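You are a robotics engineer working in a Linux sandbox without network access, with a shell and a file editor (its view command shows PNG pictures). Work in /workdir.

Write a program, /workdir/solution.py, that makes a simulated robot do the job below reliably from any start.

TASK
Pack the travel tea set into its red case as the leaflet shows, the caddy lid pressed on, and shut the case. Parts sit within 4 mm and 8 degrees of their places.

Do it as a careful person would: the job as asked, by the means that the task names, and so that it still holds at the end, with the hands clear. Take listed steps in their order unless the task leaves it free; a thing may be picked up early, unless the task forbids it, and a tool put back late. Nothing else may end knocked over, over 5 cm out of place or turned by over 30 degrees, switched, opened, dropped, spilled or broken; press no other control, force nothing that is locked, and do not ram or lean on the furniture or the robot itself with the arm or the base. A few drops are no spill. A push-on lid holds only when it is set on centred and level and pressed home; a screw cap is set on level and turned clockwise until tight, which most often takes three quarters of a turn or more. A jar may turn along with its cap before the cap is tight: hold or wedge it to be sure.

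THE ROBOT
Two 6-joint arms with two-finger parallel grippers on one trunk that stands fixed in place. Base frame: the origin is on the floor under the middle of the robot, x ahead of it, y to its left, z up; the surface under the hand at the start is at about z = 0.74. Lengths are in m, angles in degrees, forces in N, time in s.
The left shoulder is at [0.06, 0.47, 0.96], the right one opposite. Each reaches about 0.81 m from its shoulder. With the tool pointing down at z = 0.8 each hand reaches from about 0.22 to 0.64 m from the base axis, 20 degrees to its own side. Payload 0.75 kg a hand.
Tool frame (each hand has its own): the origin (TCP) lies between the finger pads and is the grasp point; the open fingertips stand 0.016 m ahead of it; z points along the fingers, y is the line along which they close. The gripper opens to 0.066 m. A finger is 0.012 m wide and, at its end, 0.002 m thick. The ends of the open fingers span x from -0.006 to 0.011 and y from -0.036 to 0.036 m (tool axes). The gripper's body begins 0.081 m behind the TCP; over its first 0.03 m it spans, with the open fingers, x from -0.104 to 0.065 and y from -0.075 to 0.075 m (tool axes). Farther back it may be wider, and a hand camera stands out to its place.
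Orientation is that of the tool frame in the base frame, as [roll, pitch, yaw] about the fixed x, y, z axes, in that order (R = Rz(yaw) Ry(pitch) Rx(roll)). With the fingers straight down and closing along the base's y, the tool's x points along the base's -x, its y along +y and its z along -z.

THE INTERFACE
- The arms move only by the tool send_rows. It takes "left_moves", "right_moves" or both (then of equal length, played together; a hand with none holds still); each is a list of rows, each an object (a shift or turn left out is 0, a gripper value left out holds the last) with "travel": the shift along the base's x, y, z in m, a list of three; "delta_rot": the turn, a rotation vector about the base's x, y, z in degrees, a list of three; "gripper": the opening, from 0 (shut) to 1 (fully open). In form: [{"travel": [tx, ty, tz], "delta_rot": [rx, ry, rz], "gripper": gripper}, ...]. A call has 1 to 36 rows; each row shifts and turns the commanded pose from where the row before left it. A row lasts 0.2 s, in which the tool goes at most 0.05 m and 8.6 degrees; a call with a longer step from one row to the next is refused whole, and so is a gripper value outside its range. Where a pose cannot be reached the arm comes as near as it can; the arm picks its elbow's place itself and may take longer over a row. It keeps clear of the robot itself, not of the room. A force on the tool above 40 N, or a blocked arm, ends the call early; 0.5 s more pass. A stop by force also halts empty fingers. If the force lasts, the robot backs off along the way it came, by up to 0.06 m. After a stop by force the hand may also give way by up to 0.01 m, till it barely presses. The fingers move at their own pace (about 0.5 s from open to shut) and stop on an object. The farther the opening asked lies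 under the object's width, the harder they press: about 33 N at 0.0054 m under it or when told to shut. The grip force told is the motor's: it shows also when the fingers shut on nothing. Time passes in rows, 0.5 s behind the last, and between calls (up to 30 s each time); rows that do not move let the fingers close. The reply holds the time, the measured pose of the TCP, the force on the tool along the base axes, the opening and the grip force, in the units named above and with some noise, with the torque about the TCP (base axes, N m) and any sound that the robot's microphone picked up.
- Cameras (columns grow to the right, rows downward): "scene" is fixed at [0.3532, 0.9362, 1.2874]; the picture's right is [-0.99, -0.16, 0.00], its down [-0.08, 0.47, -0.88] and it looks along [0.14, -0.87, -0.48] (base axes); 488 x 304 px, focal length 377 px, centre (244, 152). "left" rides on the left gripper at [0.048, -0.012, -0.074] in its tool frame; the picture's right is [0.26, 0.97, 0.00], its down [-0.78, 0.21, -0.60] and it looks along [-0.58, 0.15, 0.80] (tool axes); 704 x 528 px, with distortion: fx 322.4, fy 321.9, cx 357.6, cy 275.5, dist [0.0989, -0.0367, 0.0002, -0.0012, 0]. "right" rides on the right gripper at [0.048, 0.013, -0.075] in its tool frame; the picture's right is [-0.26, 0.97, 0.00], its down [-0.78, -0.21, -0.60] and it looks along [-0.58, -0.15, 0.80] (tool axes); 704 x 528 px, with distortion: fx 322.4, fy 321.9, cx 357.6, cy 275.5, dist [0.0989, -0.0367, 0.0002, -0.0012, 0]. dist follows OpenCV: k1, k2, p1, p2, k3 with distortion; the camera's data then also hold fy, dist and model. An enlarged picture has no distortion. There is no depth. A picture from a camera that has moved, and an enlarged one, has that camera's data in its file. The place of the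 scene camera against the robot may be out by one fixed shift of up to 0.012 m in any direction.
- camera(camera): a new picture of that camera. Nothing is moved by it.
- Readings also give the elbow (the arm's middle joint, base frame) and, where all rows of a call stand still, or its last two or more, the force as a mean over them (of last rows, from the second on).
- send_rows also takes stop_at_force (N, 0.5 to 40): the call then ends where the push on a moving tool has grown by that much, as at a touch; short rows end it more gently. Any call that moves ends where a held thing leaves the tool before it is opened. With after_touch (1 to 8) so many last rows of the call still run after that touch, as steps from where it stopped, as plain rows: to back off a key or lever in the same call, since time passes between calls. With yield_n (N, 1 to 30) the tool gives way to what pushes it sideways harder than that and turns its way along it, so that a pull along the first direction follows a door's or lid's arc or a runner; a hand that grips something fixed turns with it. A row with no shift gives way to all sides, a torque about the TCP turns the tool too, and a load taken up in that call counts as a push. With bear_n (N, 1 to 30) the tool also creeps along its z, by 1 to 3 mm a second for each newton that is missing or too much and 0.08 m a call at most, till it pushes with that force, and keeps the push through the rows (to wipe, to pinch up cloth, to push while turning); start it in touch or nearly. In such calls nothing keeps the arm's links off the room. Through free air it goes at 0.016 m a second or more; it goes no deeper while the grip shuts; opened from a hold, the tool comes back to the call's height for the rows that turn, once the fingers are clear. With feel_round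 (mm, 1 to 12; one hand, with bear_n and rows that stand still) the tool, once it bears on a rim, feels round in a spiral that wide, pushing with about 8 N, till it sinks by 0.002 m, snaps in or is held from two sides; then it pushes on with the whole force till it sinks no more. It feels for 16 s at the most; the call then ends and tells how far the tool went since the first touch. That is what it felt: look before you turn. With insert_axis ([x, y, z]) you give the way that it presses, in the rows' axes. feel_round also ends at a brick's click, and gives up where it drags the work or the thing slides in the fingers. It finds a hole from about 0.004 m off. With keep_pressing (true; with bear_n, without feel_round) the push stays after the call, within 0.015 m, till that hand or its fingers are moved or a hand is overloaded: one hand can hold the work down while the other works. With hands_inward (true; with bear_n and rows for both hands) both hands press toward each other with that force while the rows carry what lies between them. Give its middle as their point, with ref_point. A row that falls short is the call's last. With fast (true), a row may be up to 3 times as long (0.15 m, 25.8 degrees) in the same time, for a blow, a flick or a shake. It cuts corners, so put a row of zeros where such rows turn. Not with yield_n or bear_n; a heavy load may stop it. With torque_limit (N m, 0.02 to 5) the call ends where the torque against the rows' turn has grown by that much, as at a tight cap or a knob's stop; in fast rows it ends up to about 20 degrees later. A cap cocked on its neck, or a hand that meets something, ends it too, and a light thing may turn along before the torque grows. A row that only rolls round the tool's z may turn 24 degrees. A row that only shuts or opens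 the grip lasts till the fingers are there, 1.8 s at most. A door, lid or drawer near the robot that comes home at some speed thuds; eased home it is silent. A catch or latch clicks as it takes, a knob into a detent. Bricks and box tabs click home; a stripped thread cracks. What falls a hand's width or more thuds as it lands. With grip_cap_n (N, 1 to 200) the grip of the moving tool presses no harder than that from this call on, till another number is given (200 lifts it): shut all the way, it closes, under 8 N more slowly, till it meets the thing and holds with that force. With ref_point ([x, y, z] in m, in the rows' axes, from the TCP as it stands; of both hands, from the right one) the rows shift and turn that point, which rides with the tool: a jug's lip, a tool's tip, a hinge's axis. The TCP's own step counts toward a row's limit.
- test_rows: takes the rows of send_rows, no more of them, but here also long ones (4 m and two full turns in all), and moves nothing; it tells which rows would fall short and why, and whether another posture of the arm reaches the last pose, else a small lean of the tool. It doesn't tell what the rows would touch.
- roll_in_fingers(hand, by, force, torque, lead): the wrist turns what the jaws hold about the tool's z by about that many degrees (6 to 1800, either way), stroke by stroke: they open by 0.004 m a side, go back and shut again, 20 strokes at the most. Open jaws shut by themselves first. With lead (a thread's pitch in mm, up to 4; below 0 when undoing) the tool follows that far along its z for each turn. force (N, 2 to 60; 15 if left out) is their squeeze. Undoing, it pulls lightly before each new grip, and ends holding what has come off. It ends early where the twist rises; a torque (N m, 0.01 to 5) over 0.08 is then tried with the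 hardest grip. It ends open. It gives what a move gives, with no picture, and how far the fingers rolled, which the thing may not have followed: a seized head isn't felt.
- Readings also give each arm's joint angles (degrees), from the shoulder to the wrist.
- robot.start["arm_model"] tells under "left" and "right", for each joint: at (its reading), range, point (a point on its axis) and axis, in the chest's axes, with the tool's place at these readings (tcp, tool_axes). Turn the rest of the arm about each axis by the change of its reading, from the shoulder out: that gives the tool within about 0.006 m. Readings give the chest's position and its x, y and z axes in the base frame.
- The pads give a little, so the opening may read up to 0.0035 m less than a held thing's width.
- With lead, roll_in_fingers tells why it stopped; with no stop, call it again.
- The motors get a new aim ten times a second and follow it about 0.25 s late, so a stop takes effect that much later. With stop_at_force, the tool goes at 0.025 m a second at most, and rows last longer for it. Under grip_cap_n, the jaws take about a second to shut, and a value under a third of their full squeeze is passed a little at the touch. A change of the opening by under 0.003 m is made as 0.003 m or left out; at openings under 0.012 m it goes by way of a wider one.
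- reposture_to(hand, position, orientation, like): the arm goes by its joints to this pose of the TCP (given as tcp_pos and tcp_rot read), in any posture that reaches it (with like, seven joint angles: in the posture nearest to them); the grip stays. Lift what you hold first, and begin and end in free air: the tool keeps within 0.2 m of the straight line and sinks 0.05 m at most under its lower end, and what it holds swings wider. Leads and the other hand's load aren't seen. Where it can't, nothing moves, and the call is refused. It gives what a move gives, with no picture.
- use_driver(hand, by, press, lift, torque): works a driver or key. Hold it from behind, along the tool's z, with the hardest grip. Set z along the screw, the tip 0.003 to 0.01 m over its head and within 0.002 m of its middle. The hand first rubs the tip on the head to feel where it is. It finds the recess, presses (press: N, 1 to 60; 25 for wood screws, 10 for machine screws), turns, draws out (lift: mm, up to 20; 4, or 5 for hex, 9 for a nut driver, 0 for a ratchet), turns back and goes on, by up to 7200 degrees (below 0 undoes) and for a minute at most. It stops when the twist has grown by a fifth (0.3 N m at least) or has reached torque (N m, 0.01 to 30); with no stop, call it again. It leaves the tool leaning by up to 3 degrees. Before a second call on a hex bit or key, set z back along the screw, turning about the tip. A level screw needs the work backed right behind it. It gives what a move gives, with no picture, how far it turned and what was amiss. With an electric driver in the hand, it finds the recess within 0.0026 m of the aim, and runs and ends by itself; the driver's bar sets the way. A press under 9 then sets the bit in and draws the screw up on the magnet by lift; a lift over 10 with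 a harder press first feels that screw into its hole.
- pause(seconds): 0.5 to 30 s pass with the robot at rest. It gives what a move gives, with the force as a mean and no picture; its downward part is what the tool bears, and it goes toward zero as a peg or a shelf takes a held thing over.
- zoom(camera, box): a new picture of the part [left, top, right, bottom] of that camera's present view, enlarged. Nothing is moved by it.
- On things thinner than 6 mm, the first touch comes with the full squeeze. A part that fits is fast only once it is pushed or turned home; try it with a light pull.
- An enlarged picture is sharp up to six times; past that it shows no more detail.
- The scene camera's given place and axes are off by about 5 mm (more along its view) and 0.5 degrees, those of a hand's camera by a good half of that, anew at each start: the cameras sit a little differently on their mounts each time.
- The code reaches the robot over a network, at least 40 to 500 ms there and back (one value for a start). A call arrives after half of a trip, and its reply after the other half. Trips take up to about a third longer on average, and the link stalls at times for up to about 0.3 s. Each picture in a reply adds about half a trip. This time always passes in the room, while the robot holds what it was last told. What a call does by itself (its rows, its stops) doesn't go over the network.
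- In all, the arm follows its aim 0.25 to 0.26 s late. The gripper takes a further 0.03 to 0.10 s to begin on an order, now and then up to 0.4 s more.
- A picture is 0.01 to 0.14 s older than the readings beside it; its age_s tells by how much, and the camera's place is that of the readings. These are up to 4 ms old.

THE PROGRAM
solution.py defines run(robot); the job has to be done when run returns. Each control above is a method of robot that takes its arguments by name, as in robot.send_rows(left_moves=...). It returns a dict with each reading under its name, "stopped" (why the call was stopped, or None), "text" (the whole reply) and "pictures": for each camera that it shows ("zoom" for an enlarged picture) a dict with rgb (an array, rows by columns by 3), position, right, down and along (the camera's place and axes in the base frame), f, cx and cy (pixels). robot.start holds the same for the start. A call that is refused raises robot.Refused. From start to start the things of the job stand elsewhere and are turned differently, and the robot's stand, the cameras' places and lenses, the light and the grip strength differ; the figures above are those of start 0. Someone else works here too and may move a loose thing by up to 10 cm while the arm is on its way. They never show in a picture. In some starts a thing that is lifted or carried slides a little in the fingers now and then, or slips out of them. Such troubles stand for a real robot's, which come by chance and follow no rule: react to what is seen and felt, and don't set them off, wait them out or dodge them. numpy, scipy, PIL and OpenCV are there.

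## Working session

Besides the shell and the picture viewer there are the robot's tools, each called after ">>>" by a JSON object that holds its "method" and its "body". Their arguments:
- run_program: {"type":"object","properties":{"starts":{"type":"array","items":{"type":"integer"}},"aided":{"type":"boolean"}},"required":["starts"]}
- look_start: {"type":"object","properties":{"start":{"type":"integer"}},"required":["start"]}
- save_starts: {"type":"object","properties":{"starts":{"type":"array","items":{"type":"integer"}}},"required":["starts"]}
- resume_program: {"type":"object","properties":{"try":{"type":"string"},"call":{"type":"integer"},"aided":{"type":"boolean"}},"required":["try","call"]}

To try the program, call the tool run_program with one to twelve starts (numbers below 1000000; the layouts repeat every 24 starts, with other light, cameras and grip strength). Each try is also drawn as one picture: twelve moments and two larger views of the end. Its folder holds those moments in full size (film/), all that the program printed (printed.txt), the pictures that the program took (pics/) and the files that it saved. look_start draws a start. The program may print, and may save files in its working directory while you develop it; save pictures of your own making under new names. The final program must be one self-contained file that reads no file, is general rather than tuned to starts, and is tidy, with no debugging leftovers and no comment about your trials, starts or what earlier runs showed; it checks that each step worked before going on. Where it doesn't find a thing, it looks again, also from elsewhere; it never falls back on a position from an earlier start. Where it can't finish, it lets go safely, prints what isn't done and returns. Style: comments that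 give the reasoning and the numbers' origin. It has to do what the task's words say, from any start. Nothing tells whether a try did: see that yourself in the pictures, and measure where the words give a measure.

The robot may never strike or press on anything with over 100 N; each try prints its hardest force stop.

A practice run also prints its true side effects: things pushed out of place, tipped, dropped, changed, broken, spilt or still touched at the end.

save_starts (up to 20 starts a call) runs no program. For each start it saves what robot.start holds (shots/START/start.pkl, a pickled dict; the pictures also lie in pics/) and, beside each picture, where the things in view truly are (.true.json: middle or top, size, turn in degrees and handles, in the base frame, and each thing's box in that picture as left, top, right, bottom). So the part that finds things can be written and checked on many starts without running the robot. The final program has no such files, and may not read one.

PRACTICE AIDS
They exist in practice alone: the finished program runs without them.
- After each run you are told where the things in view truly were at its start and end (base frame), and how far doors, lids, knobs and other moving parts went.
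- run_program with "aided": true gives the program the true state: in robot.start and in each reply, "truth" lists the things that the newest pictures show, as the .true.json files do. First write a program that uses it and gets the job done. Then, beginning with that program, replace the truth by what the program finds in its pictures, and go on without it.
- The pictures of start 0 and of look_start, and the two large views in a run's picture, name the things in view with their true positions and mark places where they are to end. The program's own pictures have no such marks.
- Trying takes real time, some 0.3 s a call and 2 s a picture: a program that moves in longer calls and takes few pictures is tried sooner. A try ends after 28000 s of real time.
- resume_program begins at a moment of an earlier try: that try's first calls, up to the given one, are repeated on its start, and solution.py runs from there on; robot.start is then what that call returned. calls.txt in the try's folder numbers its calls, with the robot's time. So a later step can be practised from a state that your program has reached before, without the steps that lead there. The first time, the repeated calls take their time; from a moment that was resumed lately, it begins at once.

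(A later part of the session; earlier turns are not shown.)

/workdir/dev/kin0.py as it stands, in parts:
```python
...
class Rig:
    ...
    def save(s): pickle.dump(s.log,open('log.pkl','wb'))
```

View /tmp/stop.png

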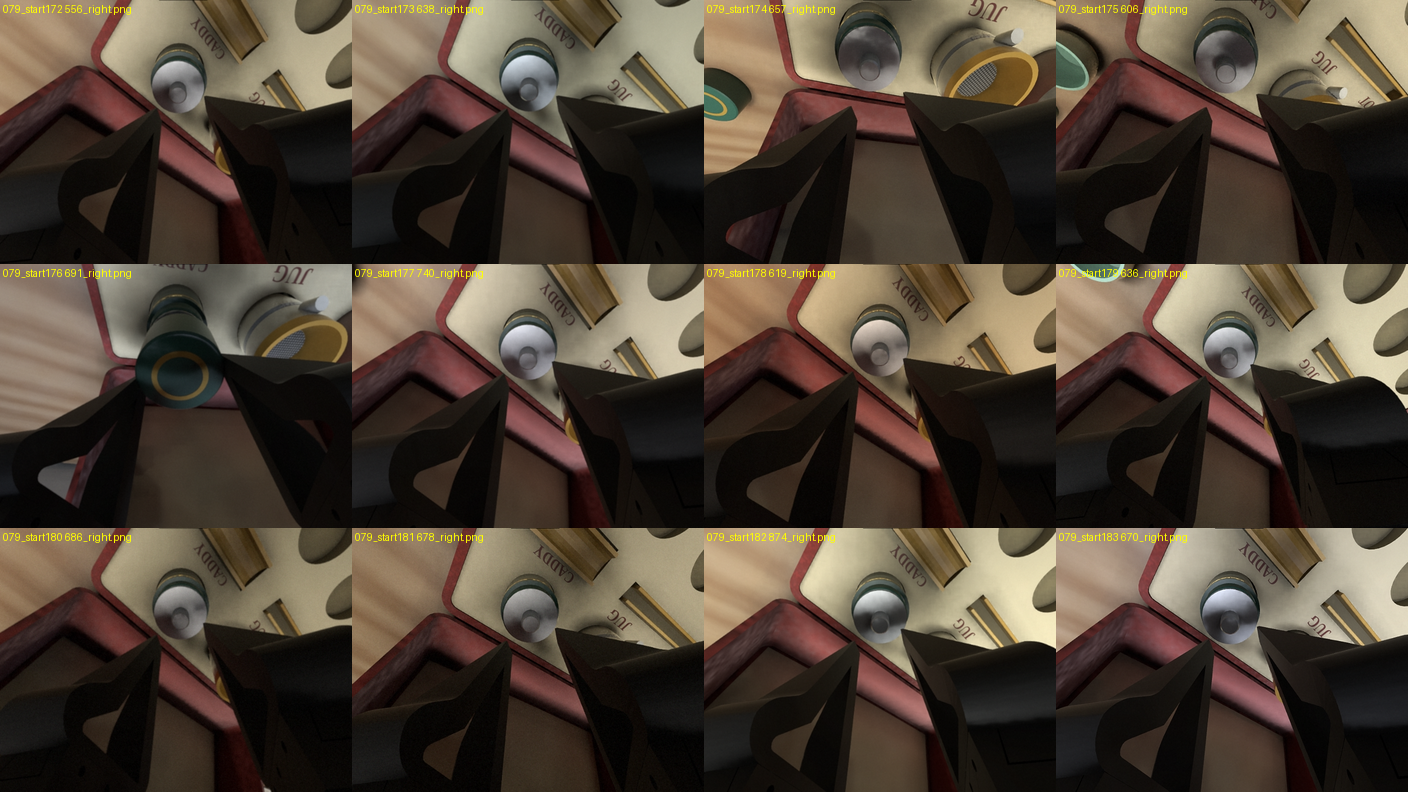

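View /tmp/last.png

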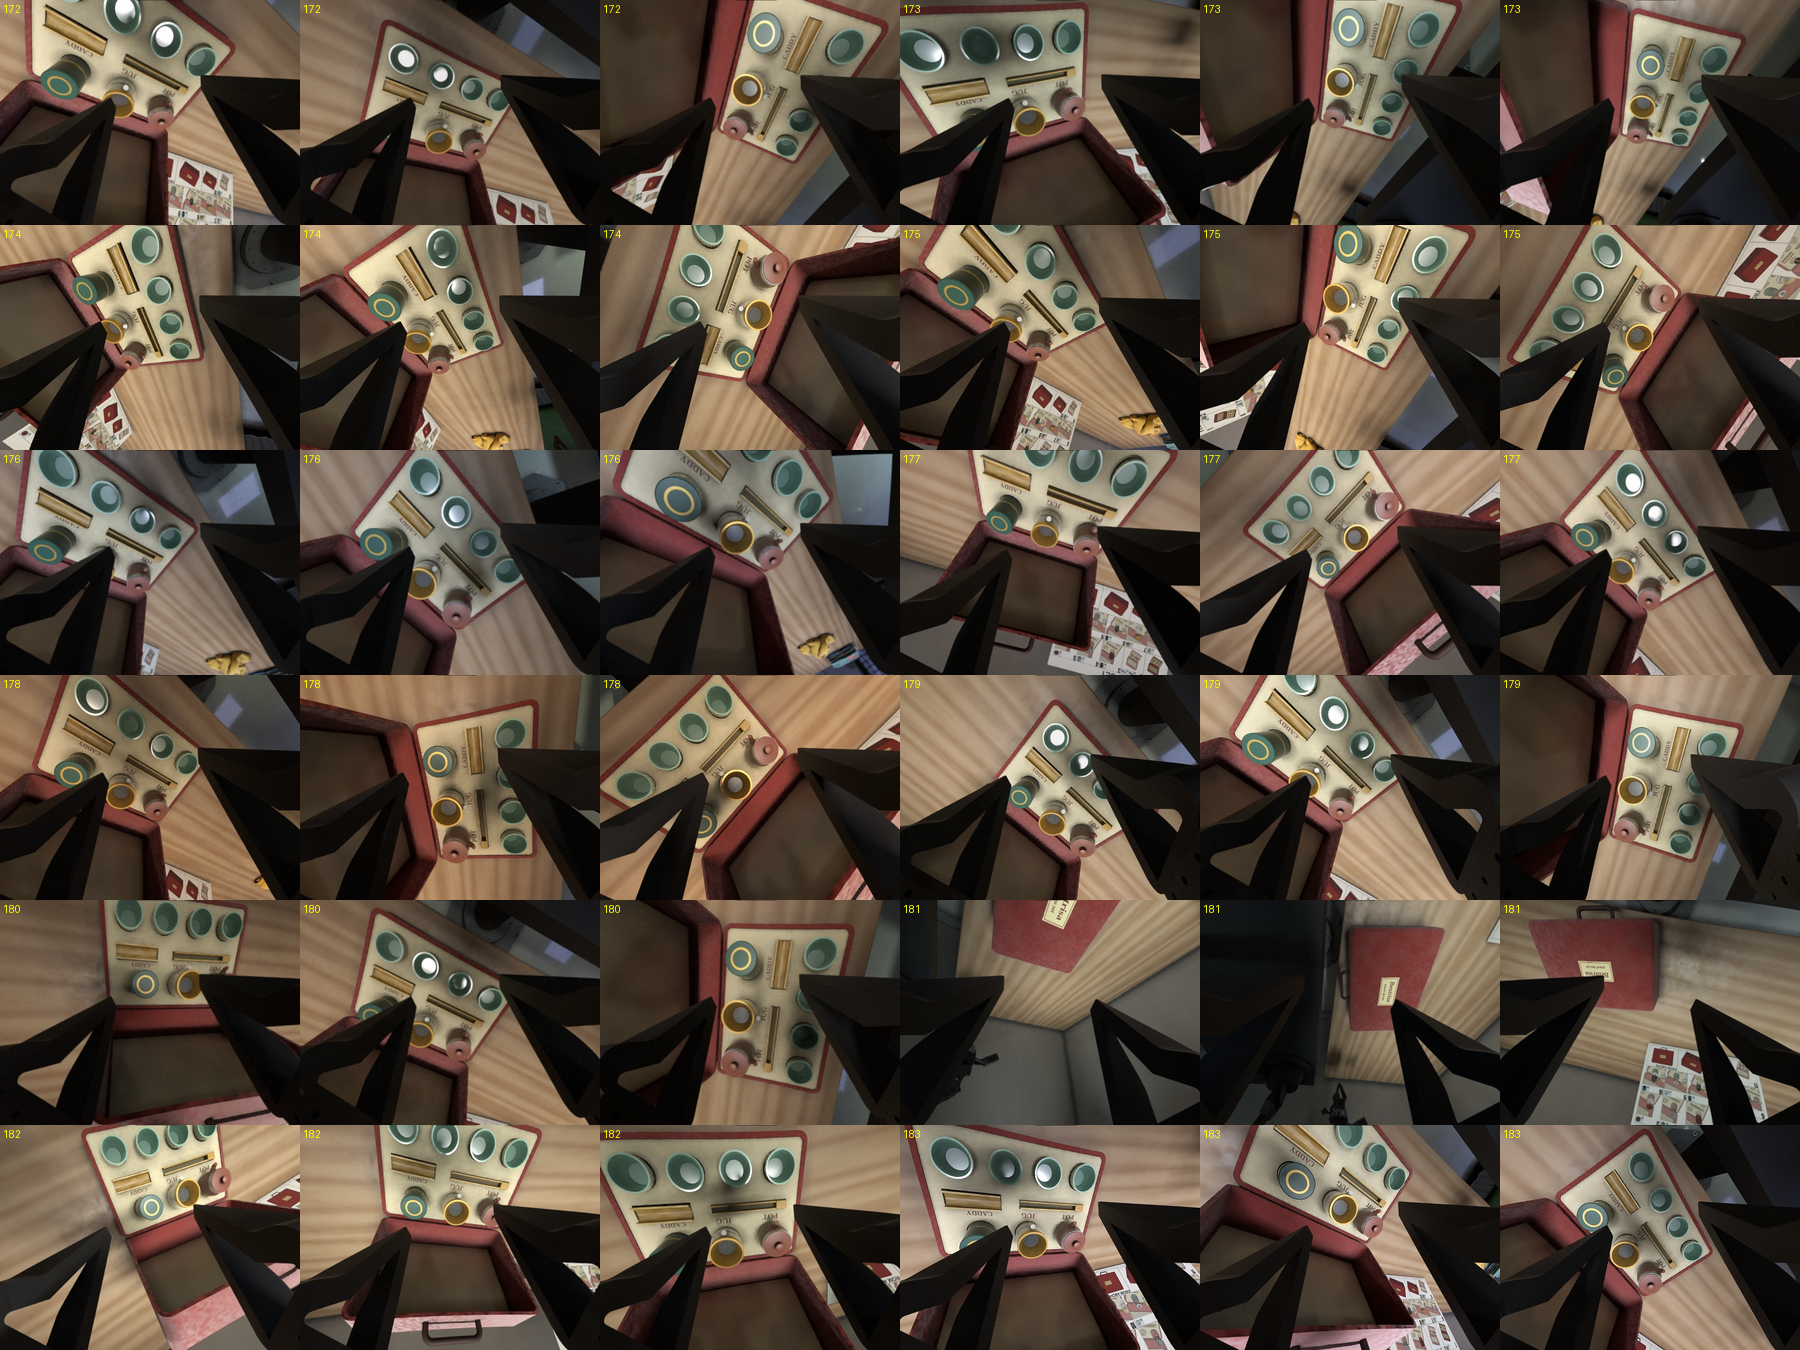

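```bash
cd /workdir && cat runs/079_start176/printed.txt | tail -30; echo; cat runs/079_start181/printed.txt | tail -30; ls runs/079_start181/pics/*.png | sed 's/.*\///' | sort -n | tail -14 | tr '\n' ' '; echo; ls runs/079_start176/pics/*.png | sed 's/.*\///' | sort -n | awk -F_ '$1>600 && $1<720' | tr '\n' ' '; cat dev/mt.py
```

```text
Trouble: the right arm: stopped in row 11 (right hand): the held thing left the tool; the commanded pose is now the measured one
Trouble: the jug is not where it was
Trouble: the right arm: stopped in row 3 (right hand): the force on the tool passed its limit at 40 N (the readings are from after the stop); the commanded pose is now the measured one
The tea set is packed and the case is shut.

Trouble: the left arm: stopped in row 11 (left hand): the held thing left the tool; the commanded pose is now the measured one
The tea set is packed and the case is shut.
819_right.png 822_right.png 843_right.png 845_right.png 853_right.png 856_right.png 858_right.png 878_right.png 880_right.png 882_right.png 884_right.png 911_left.png 913_left.png 915_left.png 
614_left.png 617_right.png 625_right.png 628_right.png 630_right.png 651_right.png 674_right.png 676_right.png 685_right.png 688_right.png 691_right.png 713_right.png 715_right.png 717_right.png import sys,glob,re
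from PIL import Image,ImageDraw
d,cols,sc=sys.argv[1],int(sys.argv[2]),float(sys.argv[3])
fs=sorted(glob.glob(f'/workdir/runs/{d}/pics/*.png'),key=lambda p:int(re.search(r'/(\d+)_[a-z]+\.png',p).group(1)))
num=lambda p:int(re.search(r'/(\d+)_[a-z]+\.png',p).group(1))
sel=[]
for a in sys.argv[4:]:
    lo,_,hi=a.partition('-');sel+=[p for p in fs if int(lo)<=num(p)<=int(hi or lo)]
W,H=int(704*sc),int(528*sc)
m=Image.new('RGB',(cols*W,(len(sel)+cols-1)//cols*H))
for k,p in enumerate(sel):
    m.paste(Image.open(p).convert('RGB').point(lambda v:int(255*(v/255)**.7)).resize((W,H),Image.LANCZOS),(k%cols*W,k//cols*H));ImageDraw.Draw(m).text((k%cols*W+3,k//cols*H+3),p.split('/')[-1][:-4],fill='yellow')
m.save('/tmp/m.png');print(len(sel),m.size)
```

```bash
cd /workdir && python3 dev/mt.py 079_start176 4 0.5 617-676 && cp /tmp/m.png /tmp/m176.png && python3 dev/mt.py 079_start181 4 0.5 878-884 && cp /tmp/m.png /tmp/m181.png && python3 -c "
from PIL import Image
a=Image.open('/tmp/m176.png');b=Image.open('/tmp/m181.png')
m=Image.new('RGB',(a.width,a.height+b.height));m.paste(a,(0,0));m.paste(b,(0,a.height));m.save('/tmp/m.png')"
cat <<E | python3 dev/chk.py
176 case 449 -128 -74|pot 471 -20 783 -68|sco 473 -215 771|cup 377 -110 772|cup 358 -43 772|cup 397 -181 772|cup 419 -250 772|cad 528 -192 784
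E
```

```text
7 (1408, 528)
4 (1408, 264)
176 pot 0.3/6° sco 3.5 cup 1.2 cup 1.3 cup 0.6 cup 2.3 cad 0.9
```

View /tmp/m.png

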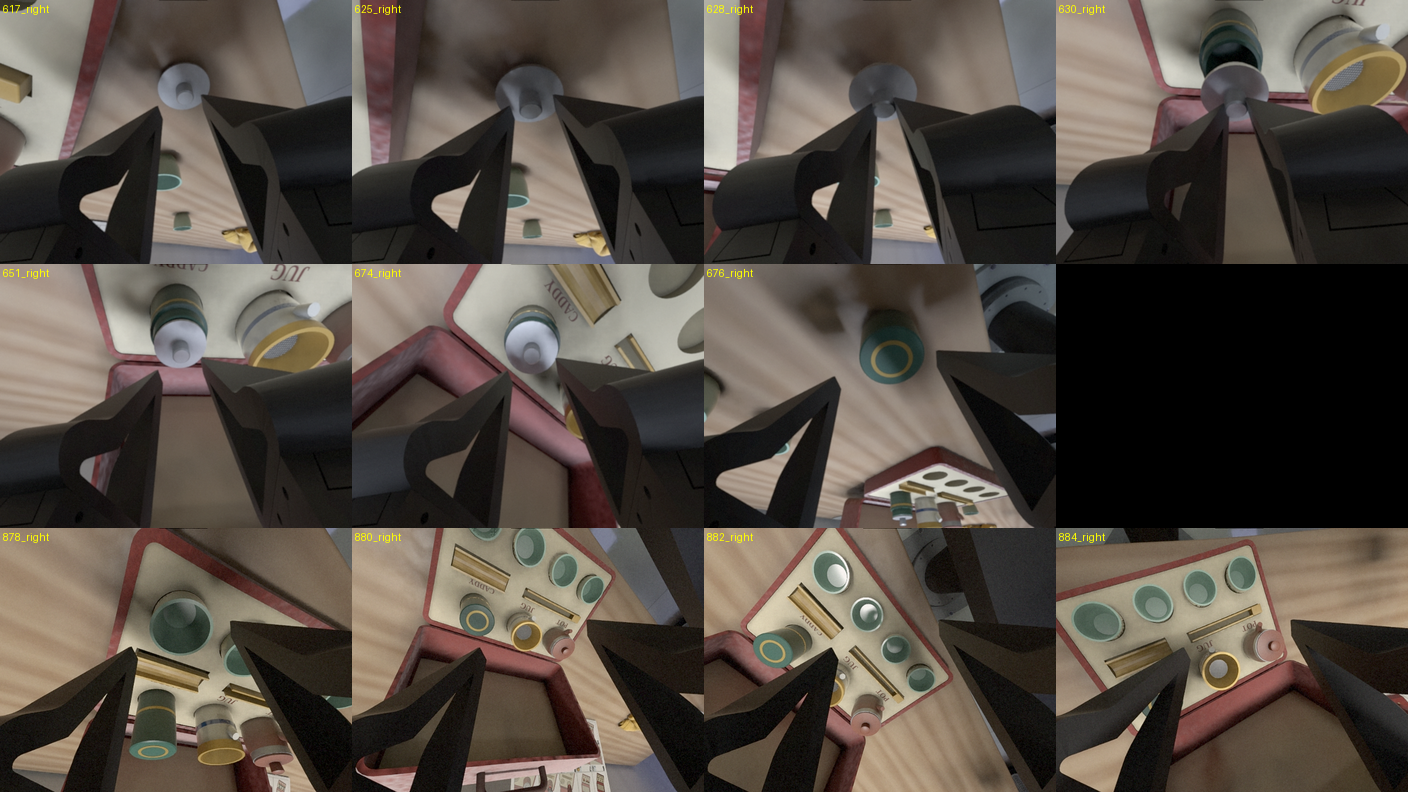

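```bash
cd /workdir && tail -45 runs/079_start181/calls.txt | cut -c1-260; wc -l src/*
```

```text
835 1354.5 s send_rows
836 1356.5 s send_rows
837 1358.2 s send_rows
838 1360.1 s send_rows
839 1362.0 s send_rows
840 1363.8 s send_rows
841 1365.8 s send_rows
842 1367.6 s send_rows
843 1369.4 s send_rows
844 1371.4 s send_rows
845 1373.4 s send_rows
846 1375.4 s send_rows
847 1377.5 s send_rows
848 1379.5 s send_rows
849 1381.5 s send_rows
850 1384.9 s send_rows
851 1388.2 s send_rows
852 1389.1 s send_rows
853 1390.5 s send_rows
854 1393.0 s send_rows
855 1396.5 s send_rows
856 1396.8 s camera
857 1399.3 s send_rows
858 1399.7 s camera
859 1405.2 s send_rows
860 1405.5 s camera
861 1411.2 s send_rows
862 1413.0 s send_rows
863 1414.0 s send_rows
864 1415.1 s send_rows
865 1416.0 s send_rows
866 1417.1 s send_rows
867 1418.2 s send_rows
868 1419.2 s send_rows
869 1420.2 s send_rows
870 1421.2 s send_rows
871 1422.2 s send_rows
872 1423.2 s send_rows
873 1424.2 s send_rows
874 1425.2 s send_rows
875 1426.2 s send_rows
876 1428.2 s send_rows
877 1429.7 s send_rows
878 1434.3 s send_rows
879 1435.8 s send_rows
   191 src/10_geometry.py
   246 src/20_things.py
   279 src/30_arm.py
   268 src/40_vision.py
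   199 src/50_finding.py
   432 src/60_scene.py
   366 src/70_planning.py
   273 src/80_watching.py
   510 src/90_packing.py
  2764 total
```

```bash
cd /workdir && cat src/90_packing.py
```

```text
# ---------------------------------------------------------------- packing

FIRM = 34                                   # N: push fits and catches take up to 25, the joints' friction some more


class Packer(Watcher):
    """Does the job, looking before and after each step."""

    unsure = False                          # whether there has been trouble since things were last seen
    under_way = False                       # whether a slide of the case has been begun and not ended
    lid_touched = False                     # whether the lid may be anything but wide open

    # -- taking and leaving

    def reach_down(self, arm, tool):
        """Lowers the open fingers round what they are to grip."""
        left = arm.creep(PAD, carry(tool, PAD[None])[0], 7 * MM, 20 * MM)
        arm.relax()
        if left > 3 * MM:
            raise Trouble('something is in the way of the fingers')

    def take(self, arm, part, grip):
        arm.width = width_in(part, grip)
        self.travel(arm, backed_off(part, part.pose @ grip), opening_for(arm.width))
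        view = View(arm)
        self.see_part([view], part)
        self.review(view, but=part)
        arm.settle(clear_of(part, part.pose @ grip), 3 * MM)
        self.reach_down(arm, part.pose @ grip)
        self.see_part([View(arm)], part)
        arm.set_fingers(arm.width - 10 * MM)            # far enough under its width for the full squeeze
        note('opening', arm.opening / MM, 'width', part.width / MM)  #DEV
        arm.held, arm.hold = part, inverse(arm.tool) @ part.pose
        arm.hold[1, 3] -= carry(arm.hold @ grip, PAD[None])[0, 1]       # the fingers centre it
        arm.hold = inverse(settled(part, inverse(arm.hold)[None])[0])
        arm.settle(shifted(arm.tool, (HOVER + part.depth * bool(self.supports(part, part.pose))) * UP), 6 * MM)
        self.check_grip(arm, grip)

    def check_grip(self, arm, grip):
        """Looks at a part just lifted, and sets it back if it has slid so far that it would swing or fall."""
        part, stood = arm.held, arm.held.pose
        if not self.see_held(View(arm)) and part.kind == 'tongs':
            self.roll_over(arm)
            raise self.lose(part)
        meant, found = (carry(tool, PAD[None])[0, 2] for tool in (grip, inverse(arm.hold)))
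        # A part that holds is seen within 5 mm of its grip; tilted fingertips span about as much in height.
        if found > max(meant + 5 * MM, part.height - 5 * MM):
            if part.is_bar and self.supports(part, stood):      # unaimed, it would land on its slot's edge
                self.put_down(arm)
            else:
                arm.touch_down(arm.hold[:3, 3], stood[:3, 3])
                self.let_go(arm)
                part.pose = stood
            raise Trouble(f'the {part.name} has slid to the fingertips')

    def carry_over(self, arm, pose, height):
        """Brings the held part above a pose. Returns the turn, if any, that it is best set down with."""
        strain, turns = self.strain(arm, arm.held, pose, inverse(arm.hold)[None], spare=0)
        if not np.isfinite(strain[0]):
            raise Trouble(f'the {arm.held.name} cannot be set down as it is held')
        self.travel(arm, shifted(pose @ turns[0] @ inverse(arm.hold), height * UP))
        return turns[0]

    def let_go(self, arm):
        """Opens the fingers and lifts them off. Returns a view from there."""
        part = arm.held
        arm.relax()
        part.pose, arm.held = arm.tool @ arm.hold, None
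        arm.set_fingers(opening_for(arm.width))
        gripping = arm.tool
        arm.settle(clear_of(part, gripping), 5 * MM)
        arm.glide(backed_off(part, gripping))
        return View(arm)

    def set_aside(self, arm, pose):
        part = arm.held
        pose = pose @ self.carry_over(arm, pose, HOVER)
        view = View(arm)
        self.see_held(view)
        self.review(view)
        arm.settle(shifted(pose @ inverse(arm.hold), HOVER / 2 * UP), 3 * MM)
        arm.touch_down(arm.hold[:3, 3], pose[:3, 3])
        note('aside', ((arm.tool @ arm.hold)[:3, 3] - pose[:3, 3]) / MM)  #DEV
        view = self.let_go(arm)
        part.pose = upright((*part.pose[:2, 3], TABLE), yaw_of(part.pose))
        self.see_part([view], part)

    def put_down(self, arm):
        """Sets the held part on the table, at a place from which it can be taken afresh."""
        seating = self.seating(arm.held)
        for onward in (seating, np.zeros(seating.shape)):       # in a grip that will seat it, or else in any
            pose = self.stopover(arm.held, arm, inverse(arm.hold)[None], np.zeros(1), onward)[2]
            if pose is not None:
                return self.set_aside(arm, pose)
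        raise Trouble(f'there is no place to put the {arm.held.name} down')

    def stand_up(self, arm):
        """Sets the toppled part in the fingers on its foot, and looks which way round it then stands."""
        arm.hold = arm.hold @ arm.held.rest
        part = arm.held = self.exchange(arm.held, arm.held.standing)
        part.seen_at(arm.tool @ arm.hold)
        self.put_down(arm)
        self.lose(part)
        self.find_lost()

    def roll_over(self, arm):
        """For tongs that have fallen on their side: sets them down on one edge, to tip onto the next face.

        Their section is square, so they tip at 45 degrees; at 55 the gripper's body would touch the table.
        """
        part, middle = arm.held, arm.held.height / 2 * UP
        holds = arm.hold @ frame(middle, turn('x', np.array([-50, 50]) * DEG)) @ frame(-np.sqrt(2) * middle)
        _, k, pose = self.stopover(part, arm, inverse(holds), np.zeros(2), np.zeros((2, len(grips_for(part)[0]))))
        if pose is None:
            raise Trouble(f'there is no place to turn the {part.name} over')
        arm.hold = holds[k]
        self.carry_over(arm, pose, HOVER)
        self.review(View(arm))
        arm.settle(shifted(pose @ inverse(arm.hold), HOVER / 2 * UP), 3 * MM)
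        arm.touch_down(arm.hold[:3, 3], pose[:3, 3])
        arm.relax()
        part.pose, arm.held = pose, None
        arm.set_fingers(arm.width + 4 * MM)
        arm.glide(arm.tool @ frame((0, 0, -0.05)))      # straight up, the lower finger would tip them back

    # -- seating

    def take_aim(self, arm):
        """One picture of the held part and its seat: most errors are the same for both, and drop out."""
        view, part = View(arm), arm.held
        if not self.see_held(view):
            raise Trouble(f'the {part.name} cannot be made out in the fingers')
        self.see_case(view)
        if part.below is not None:
            fit = self.fit_home([view], part.below, 2 * MM)
            if fit.hits > 25 and fit.share > 0.5:
                # It is off its own seat by no more than its play. The rest is an error in the case's place.
                off = (fit.pose - part.below.seat(self.case))[:3, 3]
                self.put_case(shifted(self.case, off * (1 - part.below.play / max(norm(off), part.below.play))))
                part.below.pose = fit.pose

    def insert(self, arm, seat, beyond):
        """Lowers the held part into a seat, or else lifts it off again. Tells whether it is well inside."""
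        part = arm.held
        # A bar's length is hard to judge. So the end by the camera goes in first, a little short, and
        # slides up to the slot's end, aiming that far beyond it; the slot's sides then guide the rest.
        ahead = np.array([part.is_bar * np.sign(arm.hold[0, 0]), 0, 0])
        first = arm.hold @ frame(part.radius * ahead)
        entry = seat @ frame((part.radius - 3.5 * MM) * ahead, turn('y', 4 * DEG * ahead[0]))
        inside, onward = entry[:3, 3] + (part.depth - 3 * MM) * UP, seat[:3, :3] @ ahead
        # Only a little way up: should the stopper have caught after all, the caddy stays in its hole.
        above = shifted(entry @ inverse(first), (part.depth + 8 * MM) * UP)
        arm.settle(above, 3 * MM)
        arm.creep(first[:3, 3], inside + 5.5 * MM * UP, 3 * MM, 20 * MM)
        if arm.creep(first[:3, 3], inside, 1.5 * MM, 7 * MM) < 1.5 * MM:
            if part.is_bar:
                arm.creep(first[:3, 3], inside + (4.5 * MM + beyond) * onward, 2 * MM, 7 * MM, onward)
            gripped = carry(inverse(arm.hold), PAD[None]) * np.abs(ahead)
            left = arm.creep(carry(arm.hold, gripped)[0], carry(seat, gripped + beyond * ahead)[0],
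                             3 * MM, (3 if part.is_tight else 9) * MM)
            if part.is_tight or left < 0.6 * part.depth:    # what is tight goes no deeper by itself
                return True
        arm.glide(above)
        return False

    def work_in(self, arm, spin):
        """Aims and inserts until the held part is in its seat. Tells whether it got there."""
        part = arm.held
        for attempt in range(5 if part.is_bar else 10):     # each miss swings a bar further in the fingers
            self.take_aim(arm)
            # If it keeps landing on the rim, the aim itself may be off: it is then varied, along a spiral.
            varied = turn('z', 2.4 * attempt) @ (0.15 * MM * max(attempt - 1, 0), 0, 0)
            seat = shifted(part.seat(self.case) @ spin, varied)
            tools = shifted(seat @ inverse(arm.hold), np.outer((0, part.depth + 8 * MM), UP))
            note('  leeway', arm.leeway(tools).min() / DEG)  #DEV
            if arm.leeway(tools).min() < -8 * DEG:          # it has swung so far that the hand can't follow
                break
            # A bar that didn't sit after all has mostly come down short of its slot's end.
            if self.insert(arm, seat, min(1 + 0.7 * attempt + 2 * part.insertions, 4.5) * MM):
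                part.insertions += 1
                return True
        return False

    def seat(self, arm):
        part = arm.held
        spin = self.carry_over(arm, part.seat(self.case), part.depth + HOVER)
        if not self.work_in(arm, spin):
            self.put_down(arm)
            raise Trouble(f'the {part.name} does not go into its seat')
        view = self.let_go(arm)
        self.see_case(view)
        part.pose = part.seat(self.case) @ spin
        if not part.period:
            self.see_part([view], part)
        if part.period or not (part.is_tight or self.sits_well(part)):
            self.see_from_above(part, view)

    def misfit(self, part):
        """How far a part is off its seat, as a share of the 4 mm allowed, or of 6 of the 8 degrees."""
        off = inverse(part.seat(self.case)) @ part.pose
        aside = carry(off, part.height / 2 * UP[None])[0, :2]
        proud = np.max(part.corners(off)[:, 2]) - np.max(part.corners(np.eye(4))[:, 2])
        twist = wrap(yaw_of(off), part.period) if part.period else 0
        return max(norm([*aside, proud]) / (4 * MM), norm([tilt_of(off), twist, part.roll]) / (6 * DEG))

    def sits_well(self, part):
        return part.is_home or (not part.snaps and self.misfit(part) < 1)

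    def press(self, places, without):
        """Presses on one of the places with shut fingers, harder and harder until something snaps in.

        Returns how far above the place the fingertips were in the end.
        """
        arm, tool, tip = self.plan_push(places, without)
        place = carry(tool, tip[None])[0]
        self.travel(arm, shifted(tool, HOVER * UP), 0)
        arm.settle(shifted(tool, HOVER / 2 * UP), 3 * MM)
        arm.touch_down(tip, place)
        touching, height = arm.joints, (arm.place_of(tip) - place)[2]
        for push in np.arange(6, FIRM + 1, 4):
            if self.heard_catch():
                break
            try:
                arm.bear_down(touching, push)
            except Trouble:
                if push < 30:
                    raise
                break                       # with the friction that it reads, the robot's own limit is reached
            height = (arm.place_of(tip) - place)[2]
            note('  push', push, arm.force, (arm.place_of(tip) - place) / MM)  #DEV
        arm.relax()
        arm.glide(shifted(tool, HOVER * UP))
        arm.set_fingers(0.03)               # so that the camera sees between them
        return height

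    def heard_catch(self):
        return any(sound in arm.heard for arm in self.arms for sound in ('snap', 'click'))

    def listen_afresh(self):
        for arm in self.arms:
            arm.heard = ''

    def press_home(self, part):
        top = carry(part.pose, part.height * UP[None])
        proud = top[0, 2] + self.press(top, [part]) - part.seat(self.case)[2, 3] - part.height
        part.is_home = self.heard_catch()
        view = View(self.busy)
        self.see_case(view)
        self.see_part([view], part)
        if not part.snaps:                  # on the caddy's rim, the stopper would be felt 7 mm proud
            part.is_home = abs(proud) < 3 * MM and self.misfit(part) < 1.6
        note('pressed', proud / MM, self.misfit(part))  #DEV

    def bring(self, part, arm, grip, stopover):
        note('plan', part.name, arm.side, **self.noted)  #DEV
        try:
            self.take(arm, part, grip)
            self.listen_afresh()
            if stopover is not None:
                self.set_aside(arm, stopover)
            elif isinstance(part, Toppled):
                self.stand_up(arm)
            else:
                self.seat(arm)
        except Trouble:
            part.failed.append((arm, grip))
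            raise

    def move(self, part, keep_off=None):
        """Brings a part to its seat or a step nearer to it; with keep_off, out of the way of these solids."""
        for _ in range(4):
            try:
                plan = self.plan(part, keep_off)
            except Trouble:
                if keep_off or self.can_pack(part):
                    self.bring(*self.plan_clearing(part, keep_off))
                else:
                    self.place_case()
            else:
                return self.bring(part, *plan)
        raise Trouble(f'the {part.name} stays hemmed in')

    def uncover(self, part):
        """Sets aside what sits on a part that has to be packed anew."""
        for other in self.parts[::-1]:
            if part in self.supports(other, other.pose):
                other.packed = False
                self.move(other, case_solids(self.case))

    def pack(self, part):
        presses = 0
        for _ in range(6):
            if self.sits_well(part) and (presses or part.is_home or not part.is_tight):
                part.pose = upright((*part.pose[:2, 3], part.seat(self.case)[2, 3]), yaw_of(part.pose))
                part.packed = True
                return
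            if part.is_tight and self.misfit(part) < 2.8 and presses < 3:
                self.press_home(part)
                presses += 1
            else:
                self.uncover(part)
                self.move(part)
                presses = 0
        raise Trouble(f'the {part.name} does not come to sit in its place')

    def sort_cups(self):
        """The cups are alike, so each is to go to the hole on its own side."""
        cups = [part for part in self.loose_parts() if part.kind == 'cup']
        poses = sorted((cup.pose for cup in cups), key=lambda pose: (inverse(self.case) @ pose)[0, 3])
        for cup, pose in zip(cups, poses):
            cup.pose = pose

    def inspect(self):
        """Looks for packed parts that are out of place, by what shows: the top of each stack, and the spouts."""
        packed = [part for part in self.parts if part.packed]
        if not packed:
            return
        tops = {part.stack: part for part in packed}.values()
        points = np.concatenate([carry(part.pose, part.outline[::12, 0]) for part in tops])
        views = self.anchored(self.scan(self.nearest_first(points.mean(0))[0], points, 3, (0.18, 0.3)))
        if not views:
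            raise Trouble('the packed case cannot be seen')
        for part in packed:
            if part in tops:
                self.see_part(views, part)
            if part.spout is not None:
                seen = [self.hide(view, part.spout, part.pose, [part]).trace(part.spout, part.pose)[2]
                        for view in views]
                if np.sum(seen) > len(part.spout) / 2:
                    part.pose = turned_to_spout(views, part, part.pose)
            if part in tops or part.spout is not None:
                part.packed = self.sits_well(part)
            note('inspected', part.name, self.misfit(part), part.packed)  #DEV

    def pack_all(self):
        """Packs the parts in their order. The case is looked over after any trouble, and at the end."""
        for _ in range(2 * len(self.parts)):
            unpacked = [part.standing for part in self.parts if not part.packed]
            if not unpacked:
                return
            troubles = self.insist(self.pack, unpacked[0])
            if troubles or len(unpacked) == 1:
                self.insist(self.inspect)
        raise Trouble('the parts do not stay in their places')

    # -- the case

    def stroke(self, path):
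        """Pinches the foam and slides the case some way along a path. Returns the rest of the path."""
        arm, grip, width, steps = self.plan_stroke(path)
        self.travel(arm, shifted(self.case @ grip, 0.04 * UP), opening_for(width))
        view = View(arm)
        self.see_case(view)
        self.review(view)
        arm.settle(shifted(self.case @ grip, 0.02 * UP), 3 * MM)
        self.reach_down(arm, self.case @ grip)
        arm.set_fingers(width - 10 * MM)
        note('pinch', arm.opening / MM, width / MM)  #DEV
        hold, trim = inverse(arm.tool) @ self.case, arm.trim
        try:
            for case in path[:steps]:
                arm.follow(shifted(case @ inverse(hold), MM * UP), pace=0.3)
                # The trim makes up for the case's drag, but must not build up against the table.
                arm.trim = trim + 0.8 * (arm.trim - trim)
                note('  slid', as_six(inverse(case) @ arm.tool @ hold) / ([MM] * 3 + [DEG] * 3), arm.force, arm.opening / MM)  #DEV
        finally:
            arm.trim, case = trim, arm.tool @ hold
            self.put_case(upright((*case[:2, 3], FOAM_TOP), yaw_of(case)))
        arm.relax()
        arm.set_fingers(opening_for(width))
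        arm.settle(shifted(arm.tool, 0.04 * UP), 6 * MM)
        self.find_case_again()
        return path[steps:]

    def place_case(self):
        """Slides the case to where the hands can work in it, unless they can as it stands."""
        for _ in range(3):
            if not self.under_way and self.is_workable():
                return
            self.under_way = False
            goal, swing, parts = self.plan_case()
            path = self.slide_to(goal, swing)
            # What the tray and the open lid sweep over, with 2 cm to spare.
            swept = [Solid.between(case, (-0.18, -0.135, -0.03), (0.18, 0.23, 0.03)) for case in path[::-3]]
            for part in parts:
                self.move(part, swept + case_solids(goal))
            self.under_way = True
            while len(path):
                path = self.stroke(path)
            self.under_way = False

    def lower_lid(self):
        """Leads the lid down by its handle, held so lightly that the bar turns in the fingers."""
        cost, arm, rows = self.plan_lid()
        if not np.isfinite(cost):
            raise Trouble('neither hand can reach the handle')
        note('lid', arm.side, cost, rows[::4].ravel() / DEG)  #DEV
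        tools = np.concatenate([self.handle_grips(row[0], row[None, 1:]) for row in rows])
        back = frame((0, 0, -0.03))
        self.travel(arm, tools[0] @ back, 24 * MM)
        self.lid_touched = True
        arm.settle(tools[0], 2 * MM)
        arm.send([arm.aim] * 6, 0, grip_cap_n=8)
        for tool, angle in zip(tools[1:], rows[1:, 0]):
            if not 3 * MM < arm.opening < 15 * MM:          # the bar is 10 mm thick, and the pads give
                raise Trouble('the handle is not in the fingers')
            arm.follow(tool, pace=0.3 if angle > 10 * DEG else 0.1, free=False)
            self.lid_angle = angle
            note('  lid', angle / DEG, (arm.place_of(PAD) - carry(tool, PAD[None])[0]) / MM, arm.force, arm.opening / MM)  #DEV
        arm.relax()
        arm.set_fingers(20 * MM, grip_cap_n=200)
        arm.settle(arm.tool @ back, 3 * MM)     # all the way, or fingers that shut later would catch the handle

    def shut(self):
        """Lowers the lid and presses it till its catch clicks. A light catch does so as the lid comes down."""
        if not self.heard_catch() and self.lid_angle > 10 * DEG:    # from there it sinks by its own weight
            self.lower_lid()
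        if not self.heard_catch():
            near_front = grid(span(60, 30) * MM, (-85 * MM,), (HINGE[2] + LID_DEPTH,))
            height = self.press(carry(self.case, near_front), ['lid'])
            note('shut', self.heard_catch(), height / MM)  #DEV
            if not self.heard_catch() and height > 3 * MM:
                raise Trouble('the lid does not go down')

    # -- going on after trouble

    def withdraw(self, arm):
        """Frees the hand from whatever it was at: straight up, or back along the fingers if there is more room."""
        arm.relax()
        if arm.held:
            with contextlib.suppress(Trouble):
                self.feel_held(arm)
        if not arm.held and arm.squeeze > 3:
            arm.set_fingers(opening_for(arm.opening), grip_cap_n=200)
        steps = grid((0,), (0,), np.arange(0.01, 0.051, 0.01))
        ways = [shifted(arm.tool, steps), arm.tool @ frame(-steps)][:1 if arm.held else 2]
        ways = [way[np.minimum.accumulate(arm.leeway(way)) > -3 * DEG] for way in ways]
        solids = self.solids([arm.held, 'lost'])
        rooms = [min(arm.clearance(way, solids, arm.opening).min(), 2 * MM) if len(way) else -1 for way in ways]
        if max(rooms) > -1:
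            arm.follow(ways[np.argmax(rooms)])

    def regroup(self):
        """After trouble nothing is taken for granted: the hand is freed, and the things are seen afresh."""
        place = self.busy.place_of(PAD)
        self.withdraw(self.busy)
        if self.lid_touched:
            self.see_lid()
        else:
            self.find_case_again()
        self.look_over(place)
        self.find_lost()
        for arm in self.arms:
            if arm.held:
                self.put_down(arm)
        for _ in range(6):
            toppled = [part for part in self.parts if isinstance(part, Toppled)]
            if not toppled:
                return
            self.move(toppled[0])
        raise Trouble(f'the {toppled[0].name} does not come to stand')

    def insist(self, step, *things):
        """Tries a step until it works. Returns how often there was trouble."""
        for attempt in range(7):
            try:
                if self.unsure:
                    self.regroup()
                self.unsure = False
                mark(' '.join([step.__name__] + [thing.name for thing in things]) + "'" * attempt)  #DEV
                step(*things)
                return attempt
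            except Trouble as trouble:
                print('Trouble:', trouble)
                self.unsure = True
        raise Trouble('no way on was found')

    def do_job(self):
        self.calibrate()
        self.survey()
        with contextlib.suppress(Trouble):  # it is tried again when a part can't be packed otherwise
            self.insist(self.place_case)
        self.sort_cups()
        self.pack_all()
        self.listen_afresh()
        self.insist(self.shut)

    def clear_hands(self):
        for arm in sorted(self.arms, key=lambda arm: arm is not self.busy):
            try:
                if arm.held:
                    self.put_down(arm)
                self.park(arm)
            except Trouble as trouble:
                print(f'The {arm.side} hand stays where it is:', trouble)


def run(robot):
    packer = Packer(robot)
    try:
        packer.do_job()
        print('The tea set is packed and the case is shut.')
    except Trouble as trouble:
        unpacked = [part.name for part in packer.parts if not part.packed]
        print(f'Not done, as {trouble}. The case is not shut. Not packed:', ', '.join(unpacked) or 'nothing')
        with contextlib.suppress(Trouble):
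            packer.withdraw(packer.busy)
    packer.clear_hands()
```

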